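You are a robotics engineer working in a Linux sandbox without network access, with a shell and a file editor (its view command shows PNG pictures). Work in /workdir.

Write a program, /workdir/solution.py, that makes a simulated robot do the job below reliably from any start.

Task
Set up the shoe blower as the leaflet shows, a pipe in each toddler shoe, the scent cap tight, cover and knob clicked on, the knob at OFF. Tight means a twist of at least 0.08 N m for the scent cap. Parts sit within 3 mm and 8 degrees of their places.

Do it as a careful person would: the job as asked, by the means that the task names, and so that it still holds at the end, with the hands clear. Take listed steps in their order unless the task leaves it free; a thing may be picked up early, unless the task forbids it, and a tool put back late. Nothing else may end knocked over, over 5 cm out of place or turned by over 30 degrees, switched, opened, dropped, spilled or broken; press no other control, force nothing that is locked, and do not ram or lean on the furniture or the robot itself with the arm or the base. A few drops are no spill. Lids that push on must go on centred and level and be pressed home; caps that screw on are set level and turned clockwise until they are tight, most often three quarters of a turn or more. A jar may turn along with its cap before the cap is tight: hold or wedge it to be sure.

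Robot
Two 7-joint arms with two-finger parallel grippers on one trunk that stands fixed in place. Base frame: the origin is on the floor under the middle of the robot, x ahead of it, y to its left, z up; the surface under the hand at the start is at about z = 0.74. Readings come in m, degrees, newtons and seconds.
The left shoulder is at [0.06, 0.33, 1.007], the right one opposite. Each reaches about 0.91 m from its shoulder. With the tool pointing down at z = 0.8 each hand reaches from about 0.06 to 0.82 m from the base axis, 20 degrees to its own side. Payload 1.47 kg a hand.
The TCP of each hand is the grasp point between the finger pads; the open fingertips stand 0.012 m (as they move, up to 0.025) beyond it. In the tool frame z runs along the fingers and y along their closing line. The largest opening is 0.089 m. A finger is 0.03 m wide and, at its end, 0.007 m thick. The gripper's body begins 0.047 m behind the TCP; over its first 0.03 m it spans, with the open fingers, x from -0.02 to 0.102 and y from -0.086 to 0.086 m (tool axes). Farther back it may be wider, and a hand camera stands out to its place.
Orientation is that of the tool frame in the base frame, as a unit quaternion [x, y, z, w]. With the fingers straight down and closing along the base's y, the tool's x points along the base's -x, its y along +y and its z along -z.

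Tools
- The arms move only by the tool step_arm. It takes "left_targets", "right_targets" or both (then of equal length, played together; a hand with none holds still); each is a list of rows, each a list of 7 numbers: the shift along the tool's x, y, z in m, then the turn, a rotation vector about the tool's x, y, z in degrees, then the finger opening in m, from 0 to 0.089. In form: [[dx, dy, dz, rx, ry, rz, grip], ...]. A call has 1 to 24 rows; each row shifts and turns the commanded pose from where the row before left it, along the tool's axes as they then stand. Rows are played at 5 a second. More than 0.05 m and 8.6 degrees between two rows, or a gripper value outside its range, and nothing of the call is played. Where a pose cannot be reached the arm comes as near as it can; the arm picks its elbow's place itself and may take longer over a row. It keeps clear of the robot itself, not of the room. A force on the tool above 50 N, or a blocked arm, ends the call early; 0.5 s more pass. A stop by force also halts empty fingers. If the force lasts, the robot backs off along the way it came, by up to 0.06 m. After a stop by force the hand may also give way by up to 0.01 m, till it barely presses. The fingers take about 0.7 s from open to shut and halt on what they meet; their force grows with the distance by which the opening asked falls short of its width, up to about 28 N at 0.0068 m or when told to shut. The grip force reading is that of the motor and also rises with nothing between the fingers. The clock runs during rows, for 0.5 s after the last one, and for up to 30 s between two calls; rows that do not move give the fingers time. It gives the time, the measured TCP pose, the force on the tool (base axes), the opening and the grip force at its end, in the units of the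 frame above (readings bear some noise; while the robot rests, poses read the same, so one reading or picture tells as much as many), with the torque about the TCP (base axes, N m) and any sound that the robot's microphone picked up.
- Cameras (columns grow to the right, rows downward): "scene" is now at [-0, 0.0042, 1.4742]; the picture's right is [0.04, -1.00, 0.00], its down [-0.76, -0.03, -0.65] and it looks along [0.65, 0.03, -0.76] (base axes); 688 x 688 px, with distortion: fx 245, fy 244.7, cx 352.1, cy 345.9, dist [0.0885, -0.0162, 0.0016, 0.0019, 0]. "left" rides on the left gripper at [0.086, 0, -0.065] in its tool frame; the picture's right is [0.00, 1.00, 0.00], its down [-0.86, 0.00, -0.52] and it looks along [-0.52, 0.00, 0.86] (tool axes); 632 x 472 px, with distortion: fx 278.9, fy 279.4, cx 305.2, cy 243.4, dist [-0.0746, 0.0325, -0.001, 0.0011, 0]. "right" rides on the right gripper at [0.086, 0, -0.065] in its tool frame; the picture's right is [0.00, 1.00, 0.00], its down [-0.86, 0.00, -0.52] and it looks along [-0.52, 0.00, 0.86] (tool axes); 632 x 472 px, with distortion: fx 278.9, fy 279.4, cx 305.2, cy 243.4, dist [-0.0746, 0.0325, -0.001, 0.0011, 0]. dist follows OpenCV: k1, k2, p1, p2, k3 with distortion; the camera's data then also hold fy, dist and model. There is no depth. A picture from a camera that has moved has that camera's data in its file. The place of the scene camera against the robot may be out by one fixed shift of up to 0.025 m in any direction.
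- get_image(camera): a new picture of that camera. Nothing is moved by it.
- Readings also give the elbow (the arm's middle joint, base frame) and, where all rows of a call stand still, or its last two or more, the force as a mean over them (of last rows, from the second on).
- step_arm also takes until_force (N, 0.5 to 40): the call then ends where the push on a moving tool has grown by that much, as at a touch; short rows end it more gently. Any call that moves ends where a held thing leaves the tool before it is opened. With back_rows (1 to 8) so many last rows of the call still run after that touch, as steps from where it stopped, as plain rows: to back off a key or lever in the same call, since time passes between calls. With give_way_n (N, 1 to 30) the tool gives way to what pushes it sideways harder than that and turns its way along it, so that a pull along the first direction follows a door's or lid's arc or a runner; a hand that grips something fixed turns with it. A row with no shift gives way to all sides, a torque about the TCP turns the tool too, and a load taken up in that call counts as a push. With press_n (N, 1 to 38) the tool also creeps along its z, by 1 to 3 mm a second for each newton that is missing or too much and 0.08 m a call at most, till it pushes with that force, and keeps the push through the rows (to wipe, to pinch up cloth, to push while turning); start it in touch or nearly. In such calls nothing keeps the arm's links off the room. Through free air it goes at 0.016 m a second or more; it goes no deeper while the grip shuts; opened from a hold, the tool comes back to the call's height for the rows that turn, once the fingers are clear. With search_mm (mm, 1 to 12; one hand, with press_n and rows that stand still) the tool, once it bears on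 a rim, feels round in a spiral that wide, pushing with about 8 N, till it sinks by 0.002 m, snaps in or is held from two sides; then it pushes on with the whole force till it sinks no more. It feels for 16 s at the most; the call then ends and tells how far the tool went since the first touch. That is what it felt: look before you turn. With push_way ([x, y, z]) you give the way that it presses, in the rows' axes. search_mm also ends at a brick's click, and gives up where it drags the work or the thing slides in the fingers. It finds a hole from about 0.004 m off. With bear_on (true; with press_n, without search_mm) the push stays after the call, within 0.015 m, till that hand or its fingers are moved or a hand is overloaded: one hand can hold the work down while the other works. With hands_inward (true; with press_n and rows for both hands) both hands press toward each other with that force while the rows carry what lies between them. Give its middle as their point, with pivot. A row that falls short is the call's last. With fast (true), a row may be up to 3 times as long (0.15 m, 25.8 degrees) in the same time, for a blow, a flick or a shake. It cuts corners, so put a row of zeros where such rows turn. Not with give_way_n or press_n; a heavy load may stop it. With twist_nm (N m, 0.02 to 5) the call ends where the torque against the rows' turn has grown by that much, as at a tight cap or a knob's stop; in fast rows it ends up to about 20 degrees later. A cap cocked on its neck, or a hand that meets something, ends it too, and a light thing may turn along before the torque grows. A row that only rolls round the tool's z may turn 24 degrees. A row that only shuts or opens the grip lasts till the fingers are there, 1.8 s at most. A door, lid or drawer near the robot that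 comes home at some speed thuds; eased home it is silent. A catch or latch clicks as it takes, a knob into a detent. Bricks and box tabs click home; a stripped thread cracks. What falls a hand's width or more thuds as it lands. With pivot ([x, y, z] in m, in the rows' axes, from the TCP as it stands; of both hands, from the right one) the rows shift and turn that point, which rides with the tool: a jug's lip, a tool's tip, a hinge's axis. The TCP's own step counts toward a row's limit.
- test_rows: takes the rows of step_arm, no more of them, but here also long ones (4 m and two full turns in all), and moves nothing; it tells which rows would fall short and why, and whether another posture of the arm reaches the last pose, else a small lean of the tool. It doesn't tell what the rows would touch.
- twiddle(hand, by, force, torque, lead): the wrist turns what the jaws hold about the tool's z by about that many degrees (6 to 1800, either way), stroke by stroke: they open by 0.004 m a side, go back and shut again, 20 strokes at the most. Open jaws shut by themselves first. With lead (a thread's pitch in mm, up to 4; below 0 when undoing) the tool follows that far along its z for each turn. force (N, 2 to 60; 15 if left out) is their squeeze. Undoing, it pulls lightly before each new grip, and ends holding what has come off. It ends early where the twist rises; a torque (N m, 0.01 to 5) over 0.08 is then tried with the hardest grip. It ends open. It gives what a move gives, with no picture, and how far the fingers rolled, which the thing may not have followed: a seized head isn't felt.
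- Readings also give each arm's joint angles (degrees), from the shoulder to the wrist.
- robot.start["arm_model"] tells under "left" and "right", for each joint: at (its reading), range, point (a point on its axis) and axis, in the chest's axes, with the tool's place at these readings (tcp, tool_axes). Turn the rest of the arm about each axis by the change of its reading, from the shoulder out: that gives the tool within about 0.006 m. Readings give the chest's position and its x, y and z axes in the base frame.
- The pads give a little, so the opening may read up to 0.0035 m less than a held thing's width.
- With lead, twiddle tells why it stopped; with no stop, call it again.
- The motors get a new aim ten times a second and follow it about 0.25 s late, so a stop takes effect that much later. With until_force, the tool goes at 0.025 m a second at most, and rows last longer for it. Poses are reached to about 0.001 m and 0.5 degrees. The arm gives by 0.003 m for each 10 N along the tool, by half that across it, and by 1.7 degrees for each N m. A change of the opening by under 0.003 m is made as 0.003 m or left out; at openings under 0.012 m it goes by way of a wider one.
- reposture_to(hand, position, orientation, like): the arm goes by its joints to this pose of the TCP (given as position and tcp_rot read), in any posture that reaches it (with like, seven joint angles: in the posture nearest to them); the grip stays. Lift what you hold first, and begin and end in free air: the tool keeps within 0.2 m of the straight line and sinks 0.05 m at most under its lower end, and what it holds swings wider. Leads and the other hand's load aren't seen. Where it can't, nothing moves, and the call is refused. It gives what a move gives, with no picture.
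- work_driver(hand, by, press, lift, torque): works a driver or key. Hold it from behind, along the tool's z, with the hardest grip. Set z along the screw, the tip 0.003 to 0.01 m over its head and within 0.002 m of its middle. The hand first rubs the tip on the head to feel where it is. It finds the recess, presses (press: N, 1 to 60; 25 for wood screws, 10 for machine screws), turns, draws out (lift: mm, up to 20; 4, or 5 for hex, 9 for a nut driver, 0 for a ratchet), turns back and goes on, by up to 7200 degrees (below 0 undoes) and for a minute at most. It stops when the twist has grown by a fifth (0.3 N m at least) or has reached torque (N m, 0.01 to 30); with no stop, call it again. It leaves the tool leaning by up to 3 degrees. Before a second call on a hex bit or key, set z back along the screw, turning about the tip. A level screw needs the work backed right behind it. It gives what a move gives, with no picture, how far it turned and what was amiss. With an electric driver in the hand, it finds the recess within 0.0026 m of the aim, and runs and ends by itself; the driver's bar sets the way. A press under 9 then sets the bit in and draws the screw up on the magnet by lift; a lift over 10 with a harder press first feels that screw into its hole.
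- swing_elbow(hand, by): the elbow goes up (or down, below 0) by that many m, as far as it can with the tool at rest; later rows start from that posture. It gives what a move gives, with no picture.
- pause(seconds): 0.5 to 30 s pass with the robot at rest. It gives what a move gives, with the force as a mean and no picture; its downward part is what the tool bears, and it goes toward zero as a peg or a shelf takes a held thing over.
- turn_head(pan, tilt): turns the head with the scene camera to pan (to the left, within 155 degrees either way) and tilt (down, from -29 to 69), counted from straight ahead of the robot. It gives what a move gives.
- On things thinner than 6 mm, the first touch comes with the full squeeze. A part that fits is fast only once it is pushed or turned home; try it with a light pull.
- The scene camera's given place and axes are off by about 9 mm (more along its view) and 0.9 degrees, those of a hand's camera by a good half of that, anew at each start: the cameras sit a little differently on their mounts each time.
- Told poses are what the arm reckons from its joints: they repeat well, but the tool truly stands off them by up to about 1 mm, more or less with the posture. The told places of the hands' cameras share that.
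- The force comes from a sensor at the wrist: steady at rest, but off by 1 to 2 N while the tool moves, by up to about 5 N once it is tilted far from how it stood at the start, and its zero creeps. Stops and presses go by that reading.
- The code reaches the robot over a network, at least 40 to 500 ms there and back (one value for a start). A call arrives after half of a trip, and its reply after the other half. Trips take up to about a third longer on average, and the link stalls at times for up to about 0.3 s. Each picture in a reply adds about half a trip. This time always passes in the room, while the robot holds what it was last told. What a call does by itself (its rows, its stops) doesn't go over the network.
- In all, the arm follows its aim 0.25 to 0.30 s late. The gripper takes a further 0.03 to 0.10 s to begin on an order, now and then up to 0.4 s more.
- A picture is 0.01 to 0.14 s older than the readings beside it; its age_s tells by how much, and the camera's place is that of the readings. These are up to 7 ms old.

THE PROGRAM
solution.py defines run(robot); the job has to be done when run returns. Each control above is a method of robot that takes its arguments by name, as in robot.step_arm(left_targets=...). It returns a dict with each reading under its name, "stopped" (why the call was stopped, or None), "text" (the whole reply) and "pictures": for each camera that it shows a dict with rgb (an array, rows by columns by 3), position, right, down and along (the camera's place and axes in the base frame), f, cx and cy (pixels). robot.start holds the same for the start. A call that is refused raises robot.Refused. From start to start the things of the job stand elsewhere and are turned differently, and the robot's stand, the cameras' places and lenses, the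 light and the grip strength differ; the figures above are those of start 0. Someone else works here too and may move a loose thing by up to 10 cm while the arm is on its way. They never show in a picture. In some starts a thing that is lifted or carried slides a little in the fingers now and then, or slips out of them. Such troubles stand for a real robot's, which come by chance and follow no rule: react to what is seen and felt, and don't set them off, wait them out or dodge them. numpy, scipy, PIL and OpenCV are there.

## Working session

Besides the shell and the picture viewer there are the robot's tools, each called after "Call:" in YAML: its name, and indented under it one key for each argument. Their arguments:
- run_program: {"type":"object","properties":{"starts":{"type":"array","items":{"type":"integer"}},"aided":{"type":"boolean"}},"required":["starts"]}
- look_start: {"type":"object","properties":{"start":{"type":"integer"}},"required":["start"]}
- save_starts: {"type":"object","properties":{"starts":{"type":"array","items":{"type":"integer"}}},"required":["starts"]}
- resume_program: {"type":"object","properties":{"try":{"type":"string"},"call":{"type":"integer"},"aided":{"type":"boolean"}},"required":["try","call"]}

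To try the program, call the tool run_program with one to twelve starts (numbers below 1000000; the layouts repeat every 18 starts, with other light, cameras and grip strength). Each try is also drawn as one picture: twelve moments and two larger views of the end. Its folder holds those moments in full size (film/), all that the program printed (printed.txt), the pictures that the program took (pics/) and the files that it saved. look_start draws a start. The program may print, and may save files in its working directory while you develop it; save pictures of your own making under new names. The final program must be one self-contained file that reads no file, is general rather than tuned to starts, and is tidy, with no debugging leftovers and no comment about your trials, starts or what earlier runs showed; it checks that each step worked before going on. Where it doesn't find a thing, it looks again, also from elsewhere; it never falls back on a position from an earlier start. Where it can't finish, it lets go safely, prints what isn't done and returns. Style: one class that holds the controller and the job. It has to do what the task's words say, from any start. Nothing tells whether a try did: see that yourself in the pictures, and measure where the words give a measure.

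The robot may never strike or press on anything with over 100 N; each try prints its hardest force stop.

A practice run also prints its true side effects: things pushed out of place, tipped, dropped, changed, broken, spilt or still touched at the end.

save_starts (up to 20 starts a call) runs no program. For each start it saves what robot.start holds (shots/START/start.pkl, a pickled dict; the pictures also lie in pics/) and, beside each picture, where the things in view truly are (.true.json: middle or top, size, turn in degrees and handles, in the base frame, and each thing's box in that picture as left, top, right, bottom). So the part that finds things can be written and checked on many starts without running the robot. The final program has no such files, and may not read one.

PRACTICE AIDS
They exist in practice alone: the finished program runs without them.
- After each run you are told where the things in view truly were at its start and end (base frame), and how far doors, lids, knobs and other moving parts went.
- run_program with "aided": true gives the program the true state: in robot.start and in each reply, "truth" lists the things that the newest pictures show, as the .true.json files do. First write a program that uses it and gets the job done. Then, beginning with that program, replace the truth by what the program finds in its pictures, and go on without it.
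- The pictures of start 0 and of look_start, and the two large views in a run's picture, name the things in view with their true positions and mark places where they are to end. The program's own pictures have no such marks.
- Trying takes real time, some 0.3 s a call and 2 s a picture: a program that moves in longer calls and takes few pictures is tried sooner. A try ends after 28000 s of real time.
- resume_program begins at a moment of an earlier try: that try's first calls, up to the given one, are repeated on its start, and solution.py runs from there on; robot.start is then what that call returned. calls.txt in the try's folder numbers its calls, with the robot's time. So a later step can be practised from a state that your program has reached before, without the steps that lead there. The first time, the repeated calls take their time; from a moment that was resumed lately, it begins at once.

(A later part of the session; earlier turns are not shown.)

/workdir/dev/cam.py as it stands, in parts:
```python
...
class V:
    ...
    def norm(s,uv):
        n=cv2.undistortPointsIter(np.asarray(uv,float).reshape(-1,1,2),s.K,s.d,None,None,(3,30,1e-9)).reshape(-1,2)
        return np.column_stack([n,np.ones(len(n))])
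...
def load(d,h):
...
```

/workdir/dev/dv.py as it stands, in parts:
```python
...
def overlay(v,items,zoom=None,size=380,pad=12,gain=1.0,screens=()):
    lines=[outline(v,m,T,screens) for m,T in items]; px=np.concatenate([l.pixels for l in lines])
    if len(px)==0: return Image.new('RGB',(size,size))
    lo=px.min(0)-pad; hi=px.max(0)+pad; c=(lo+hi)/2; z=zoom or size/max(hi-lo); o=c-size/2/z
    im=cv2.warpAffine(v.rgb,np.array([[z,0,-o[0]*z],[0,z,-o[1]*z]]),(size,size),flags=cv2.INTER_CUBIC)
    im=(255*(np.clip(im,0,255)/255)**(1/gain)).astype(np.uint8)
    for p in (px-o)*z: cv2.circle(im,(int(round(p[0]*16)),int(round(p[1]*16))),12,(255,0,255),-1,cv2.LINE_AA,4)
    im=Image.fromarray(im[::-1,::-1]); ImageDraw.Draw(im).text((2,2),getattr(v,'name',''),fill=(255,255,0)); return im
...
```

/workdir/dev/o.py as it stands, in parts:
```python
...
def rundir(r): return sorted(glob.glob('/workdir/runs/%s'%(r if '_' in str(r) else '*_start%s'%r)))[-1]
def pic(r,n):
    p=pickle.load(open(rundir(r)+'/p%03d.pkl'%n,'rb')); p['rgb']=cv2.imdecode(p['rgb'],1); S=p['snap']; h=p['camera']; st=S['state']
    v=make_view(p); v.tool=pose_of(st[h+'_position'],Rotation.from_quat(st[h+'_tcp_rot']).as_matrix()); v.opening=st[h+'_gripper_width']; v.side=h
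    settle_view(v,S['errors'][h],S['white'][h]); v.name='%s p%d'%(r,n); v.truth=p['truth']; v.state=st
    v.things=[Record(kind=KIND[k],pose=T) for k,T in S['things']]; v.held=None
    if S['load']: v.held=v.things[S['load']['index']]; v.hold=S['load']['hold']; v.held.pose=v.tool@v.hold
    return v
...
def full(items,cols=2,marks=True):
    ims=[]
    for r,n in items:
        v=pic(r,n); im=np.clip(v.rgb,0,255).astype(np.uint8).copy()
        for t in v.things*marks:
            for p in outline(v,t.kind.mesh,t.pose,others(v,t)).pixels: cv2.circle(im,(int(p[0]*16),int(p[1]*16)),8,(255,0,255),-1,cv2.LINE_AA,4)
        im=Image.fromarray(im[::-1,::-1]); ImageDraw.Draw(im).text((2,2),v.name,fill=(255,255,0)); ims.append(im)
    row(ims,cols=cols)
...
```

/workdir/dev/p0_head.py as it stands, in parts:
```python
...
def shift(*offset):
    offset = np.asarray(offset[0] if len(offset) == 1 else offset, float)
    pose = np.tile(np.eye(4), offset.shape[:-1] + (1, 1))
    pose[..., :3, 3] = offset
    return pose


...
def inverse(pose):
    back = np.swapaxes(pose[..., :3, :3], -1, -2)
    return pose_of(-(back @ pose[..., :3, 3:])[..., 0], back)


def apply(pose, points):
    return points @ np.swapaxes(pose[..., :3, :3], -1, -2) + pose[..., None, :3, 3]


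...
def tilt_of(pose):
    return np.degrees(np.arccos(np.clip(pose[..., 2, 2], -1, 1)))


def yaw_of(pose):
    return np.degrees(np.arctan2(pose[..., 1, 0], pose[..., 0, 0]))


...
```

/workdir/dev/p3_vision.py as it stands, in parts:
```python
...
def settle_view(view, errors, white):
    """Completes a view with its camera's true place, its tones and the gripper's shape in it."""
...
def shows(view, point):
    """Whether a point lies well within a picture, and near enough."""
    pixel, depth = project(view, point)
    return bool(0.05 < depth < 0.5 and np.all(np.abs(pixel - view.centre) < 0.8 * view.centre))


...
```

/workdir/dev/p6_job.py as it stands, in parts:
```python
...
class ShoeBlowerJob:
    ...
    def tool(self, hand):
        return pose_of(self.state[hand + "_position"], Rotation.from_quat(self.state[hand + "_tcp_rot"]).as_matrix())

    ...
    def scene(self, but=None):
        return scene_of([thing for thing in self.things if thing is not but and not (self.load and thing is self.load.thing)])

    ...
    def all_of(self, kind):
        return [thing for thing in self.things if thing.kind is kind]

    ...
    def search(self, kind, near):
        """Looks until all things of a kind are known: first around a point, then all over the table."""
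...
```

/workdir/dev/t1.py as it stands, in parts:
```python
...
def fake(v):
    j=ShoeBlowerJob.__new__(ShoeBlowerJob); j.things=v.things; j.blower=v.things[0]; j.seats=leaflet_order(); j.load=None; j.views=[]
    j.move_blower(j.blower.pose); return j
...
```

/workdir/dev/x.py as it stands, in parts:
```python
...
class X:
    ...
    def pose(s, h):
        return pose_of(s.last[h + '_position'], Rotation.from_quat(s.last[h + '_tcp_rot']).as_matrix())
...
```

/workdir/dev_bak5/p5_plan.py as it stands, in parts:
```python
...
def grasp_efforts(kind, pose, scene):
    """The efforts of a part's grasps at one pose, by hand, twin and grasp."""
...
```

View /workdir/v/a.png

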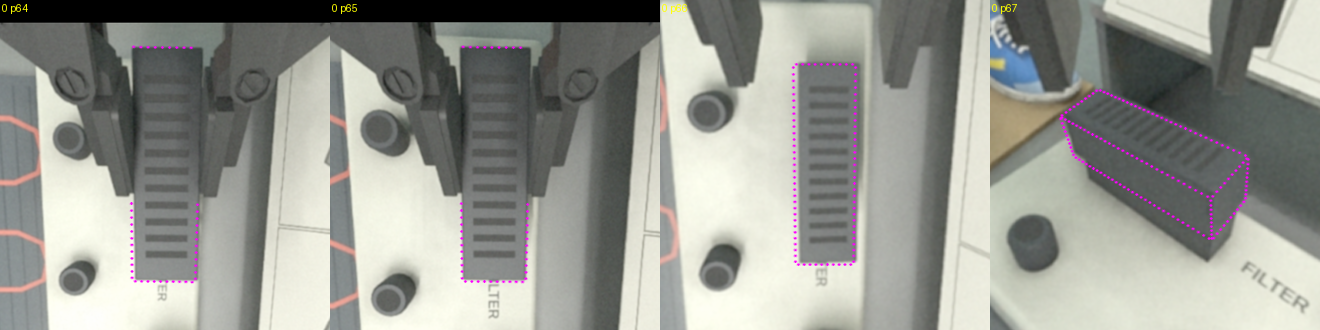

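```bash
cd /workdir; cat > dev/t2.py <<'E'
exec(open('/workdir/dev/t1.py').read().split("if __name__=='__main__':\n  for")[0])
n=len(glob.glob(rundir(7)+'/p*.pkl')); v=pic(7,n); j=fake(v); o=j.blower.pose[:3,3]
for t in j.things: 
    if t.kind in (RISER,PIPE,TRAY): print(t.kind.name,V((t.pose[:3,3]-o)*1e3),'%.0f %.0f'%(tilt_of(t.pose),yaw_of(t.pose)))
t=min(j.all_of(RISER),key=lambda t:t.pose[1,3]); sc=j.scene(t)
e=grasp_efforts(RISER,t.pose,sc); print(np.isfinite(e).sum((1,2)), np.isfinite(grasp_efforts(RISER,j.seats[8].pose,sc)).sum((1,2)))
d,i=sc.tree.query(apply(t.pose,RISER.mesh.skin)); print(d.min(), V((sc.points[i[d.argmin()]]-o)*1e3))
full([(7,k) for k in (6,7)])
E
python3 dev/t2.py
```

```text
Traceback (most recent call last):
  File "/workdir/dev/t2.py", line 2, in <module>
    n=len(glob.glob(rundir(7)+'/p*.pkl')); v=pic(7,n); j=fake(v); o=j.blower.pose[:3,3]
                                             ~~~^^^^^
  File "<string>", line 7, in pic
FileNotFoundError: [Errno 2] No such file or directory: '/workdir/runs/017_start7/p000.pkl'
```

View /workdir/v/a.png

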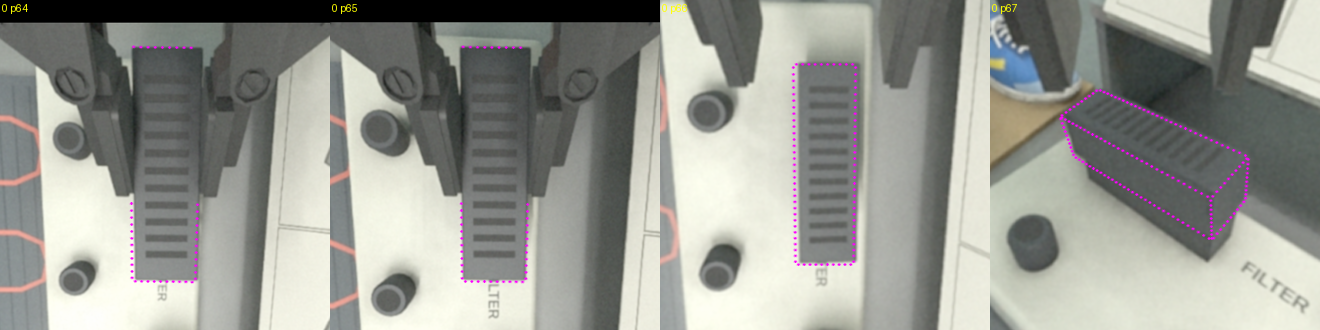

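```bash
cd /workdir; sed -i "s/rundir(7)/rundir('016_start7')/; s/pic(7,n)/pic('016_start7',n)/; s/full(\[(7,k) for k in (6,7)\])/full([('016_start7',n)],cols=1)/" dev/t2.py; python3 dev/t2.py
```

```text
riser (-0.8 150.1 70.1) 0 90
riser (-0.5 55.4 70.7) 0 120
riser (-0.4 -56.0 70.0) 0 -135
riser (173.4 204.9 74.2) 100 12
pipe (55.1 -460.9 51.9) 14 -165
pipe (87.3 -389.7 80.4) 1 -0
pipe (59.8 -255.4 52.4) 12 -176
pipe (87.4 -331.5 80.2) 1 0
tray (87.6 -273.1 -0.1) 0 -0
[ 148  101] [ 129  154]
0.000338129666247282 (10.7 -53.8 45.6)
```

```bash
cd /workdir; cat > dev/t2.py <<'E'
exec(open('/workdir/dev/t1.py').read().split("if __name__=='__main__':\n  for")[0])
r='016_start7'; T=pic(r,20).things; bad=[t for t in T if t.kind is RISER and tilt_of(t.pose)>50][0]; ims=[]
real=shift(.584,-.318,.773)
for n in range(1,9):
    v=pic(r,n); w=pic(r,20); settle_view(v,pickle.load(open(rundir(r)+'/p020.pkl','rb'))['snap']['errors'][v.side],w.white)
    for P in (bad.pose,real):
        if shows(v,P[:3,3]): ims.append(overlay(v,[(RISER.mesh,P)],size=220,pad=35,gain=1.2))
row(ims,cols=6)
E
python3 dev/t2.py
```

```text
(no output)
```

View /workdir/v/a.png

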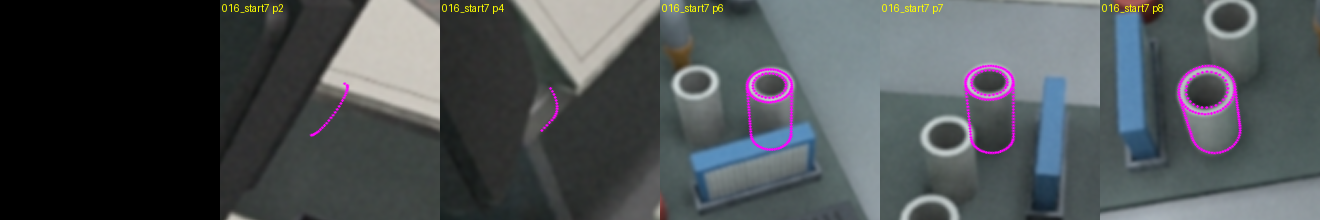

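```bash
cd /workdir; cat > dev/slip.py <<'E'
# slip.py RUNPREFIX : in-hand fits; error of the hold before and after each fit (anchored where possible), only where either is large
exec(open('/workdir/dev/t1.py').read().split("if __name__=='__main__':\n  for")[0])
def terr(v,kind,pose):
    name,T=TRUTH[kind.name]; c=apply(pose,inverse(T)[None,:3,3])[0]; K=[k for k in v.truth if k['name']==name]
    if K: k=min(K,key=lambda k:np.linalg.norm(c-k['centre'])); return (c-k['centre'])@v.tool[:3,:3]*1e3
for d in sorted(glob.glob('/workdir/runs/%s*'%sys.argv[1])):
    r=os.path.basename(d); n=0
    for l in open(d+'/log.txt'):
        m=re.search(r'fit held p(\d+) (\S+) g(\d) \((.*?)\) \((.*?)\)',l)
        if not m or 'T?' in l: continue
        v=pic(r,int(m[1])); n+=1
        if len(sys.argv)>2 and sys.argv[2] in v.held.kind.name: continue
        a=terr(v,v.held.kind,v.held.pose); b=np.array(re.search(r'T\((.*?)\)',l)[1].split(),float)@v.tool[:3,:3]
        if max(np.linalg.norm(a),np.linalg.norm(b))>2.2 or m[3]=='1': print(r[4:],'p'+m[1],v.held.kind.name,m[2],'g'+m[3],'rot',m[5],'before',V(a),'after',V(b))
E
python3 dev/slip.py 016 shoe
```

```text
start11 p30 filter 0.45 g0 rot -0.2 -0.2 -0.1 before (-0.5 -2.1 0.7) after (-0.3 -1.8 0.6)
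start11 p81 riser 0.35 g0 rot 0.1 -0.0 -0.2 before (2.2 0.5 -0.3) after (2.3 0.2 -0.6)
start11 p88 riser 0.54 g0 rot -0.0 -0.0 0.0 before (1.9 -0.1 -1.3) after (2.0 -0.1 -1.1)
start11 p94 riser 0.40 g0 rot 0.0 0.1 0.0 before (-2.2 -0.6 -0.1) after (-1.9 -1.5 0.3)
start16 p19 filter 0.50 g1 rot -0.5 -0.7 0.6 before (0.9 0.0 -2.3) after (-2.4 0.1 1.3)
start16 p20 filter 0.51 g0 rot -0.0 -0.1 0.1 before (-2.3 -0.5 1.1) after (-2.0 -0.2 1.4)
start16 p21 filter 0.49 g0 rot -0.0 -0.0 -0.1 before (-2.5 0.2 2.1) after (-2.8 0.2 2.3)
start16 p27 filter 0.49 g1 rot 0.2 -0.0 -0.0 before (-1.5 -0.2 -4.7) after (-0.3 -0.0 -0.1)
start3 p52 cover 0.48 g1 rot 0.0 3.1 -0.2 before (0.1 0.2 -0.2) after (-1.5 -0.8 2.2)
start3 p53 cover 0.52 g0 rot -0.0 -0.0 0.1 before (-0.8 -1.1 2.6) after (-0.9 -1.0 2.4)
start3 p54 cover 0.59 g0 rot 0.0 -0.0 0.0 before (-1.3 -0.7 2.0) after (-1.4 -0.5 2.1)
start3 p60 cover 0.48 g0 rot 0.1 -1.0 0.5 before (1.0 -0.2 -2.9) after (0.2 -0.0 -1.1)
start3 p74 riser 0.61 g0 rot 0.2 0.7 0.1 before (0.3 -1.2 1.9) after (-1.3 -0.7 0.3)
start7 p76 riser 0.31 g0 rot 0.1 -0.1 0.1 before (-1.4 1.6 -0.7) after (-1.2 1.3 -0.3)
```

```bash
cd /workdir && ls dev && wc -l dev/p*.py && cat dev/mk.sh
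```

```text
base.py
cam.py
colours.pkl
dbg.py
dv.py
e1.py
e10.py
e2.py
e20.py
e3.py
e4.py
e5.py
e6.py
e7.py
e8.py
e9.py
f1.py
f2.py
f3.py
f4.py
f5.py
f6.py
found.pkl
found0.pkl
found1.pkl
g1.py
g10.py
g11.py
g12.py
g13.py
g14.py
g2.py
g3.py
g4.py
g5.py
g6.py
g7.py
g8.py
g9.py
h1.py
h2.py
h3.py
h4.py
i1.py
i2.py
i3.py
k1.py
k2.py
k3.py
k4.py
k5.py
lay.py
lay2.py
lg.sh
m1.py
m2.py
m3.py
mk.sh
mont.py
o.py
p0_head.py
p1_kin.py
p2_mesh.py
p3_vision.py
p4_things.py
p5_plan.py
p6_job.py
shoe.npy
slip.py
t1.py
t2.py
t3.py
x.py
   95 dev/p0_head.py
   55 dev/p1_kin.py
  108 dev/p2_mesh.py
  365 dev/p3_vision.py
  182 dev/p4_things.py
  184 dev/p5_plan.py
  689 dev/p6_job.py
 1678 total
#!/bin/bash
# mk.sh final | mk.sh dbg [seat indices as python list]
cd /workdir/dev; P="p0_head.py p1_kin.py p2_mesh.py p3_vision.py p4_things.py p5_plan.py p6_job.py"
if [ "$1" = final ]; then cat $P > ../solution.py; else (cat $P dbg.py; echo "ONLY = ${2:-None}") > ../solution.py; fi
cd ..; python3 -c "import solution" && wc -l solution.py
```

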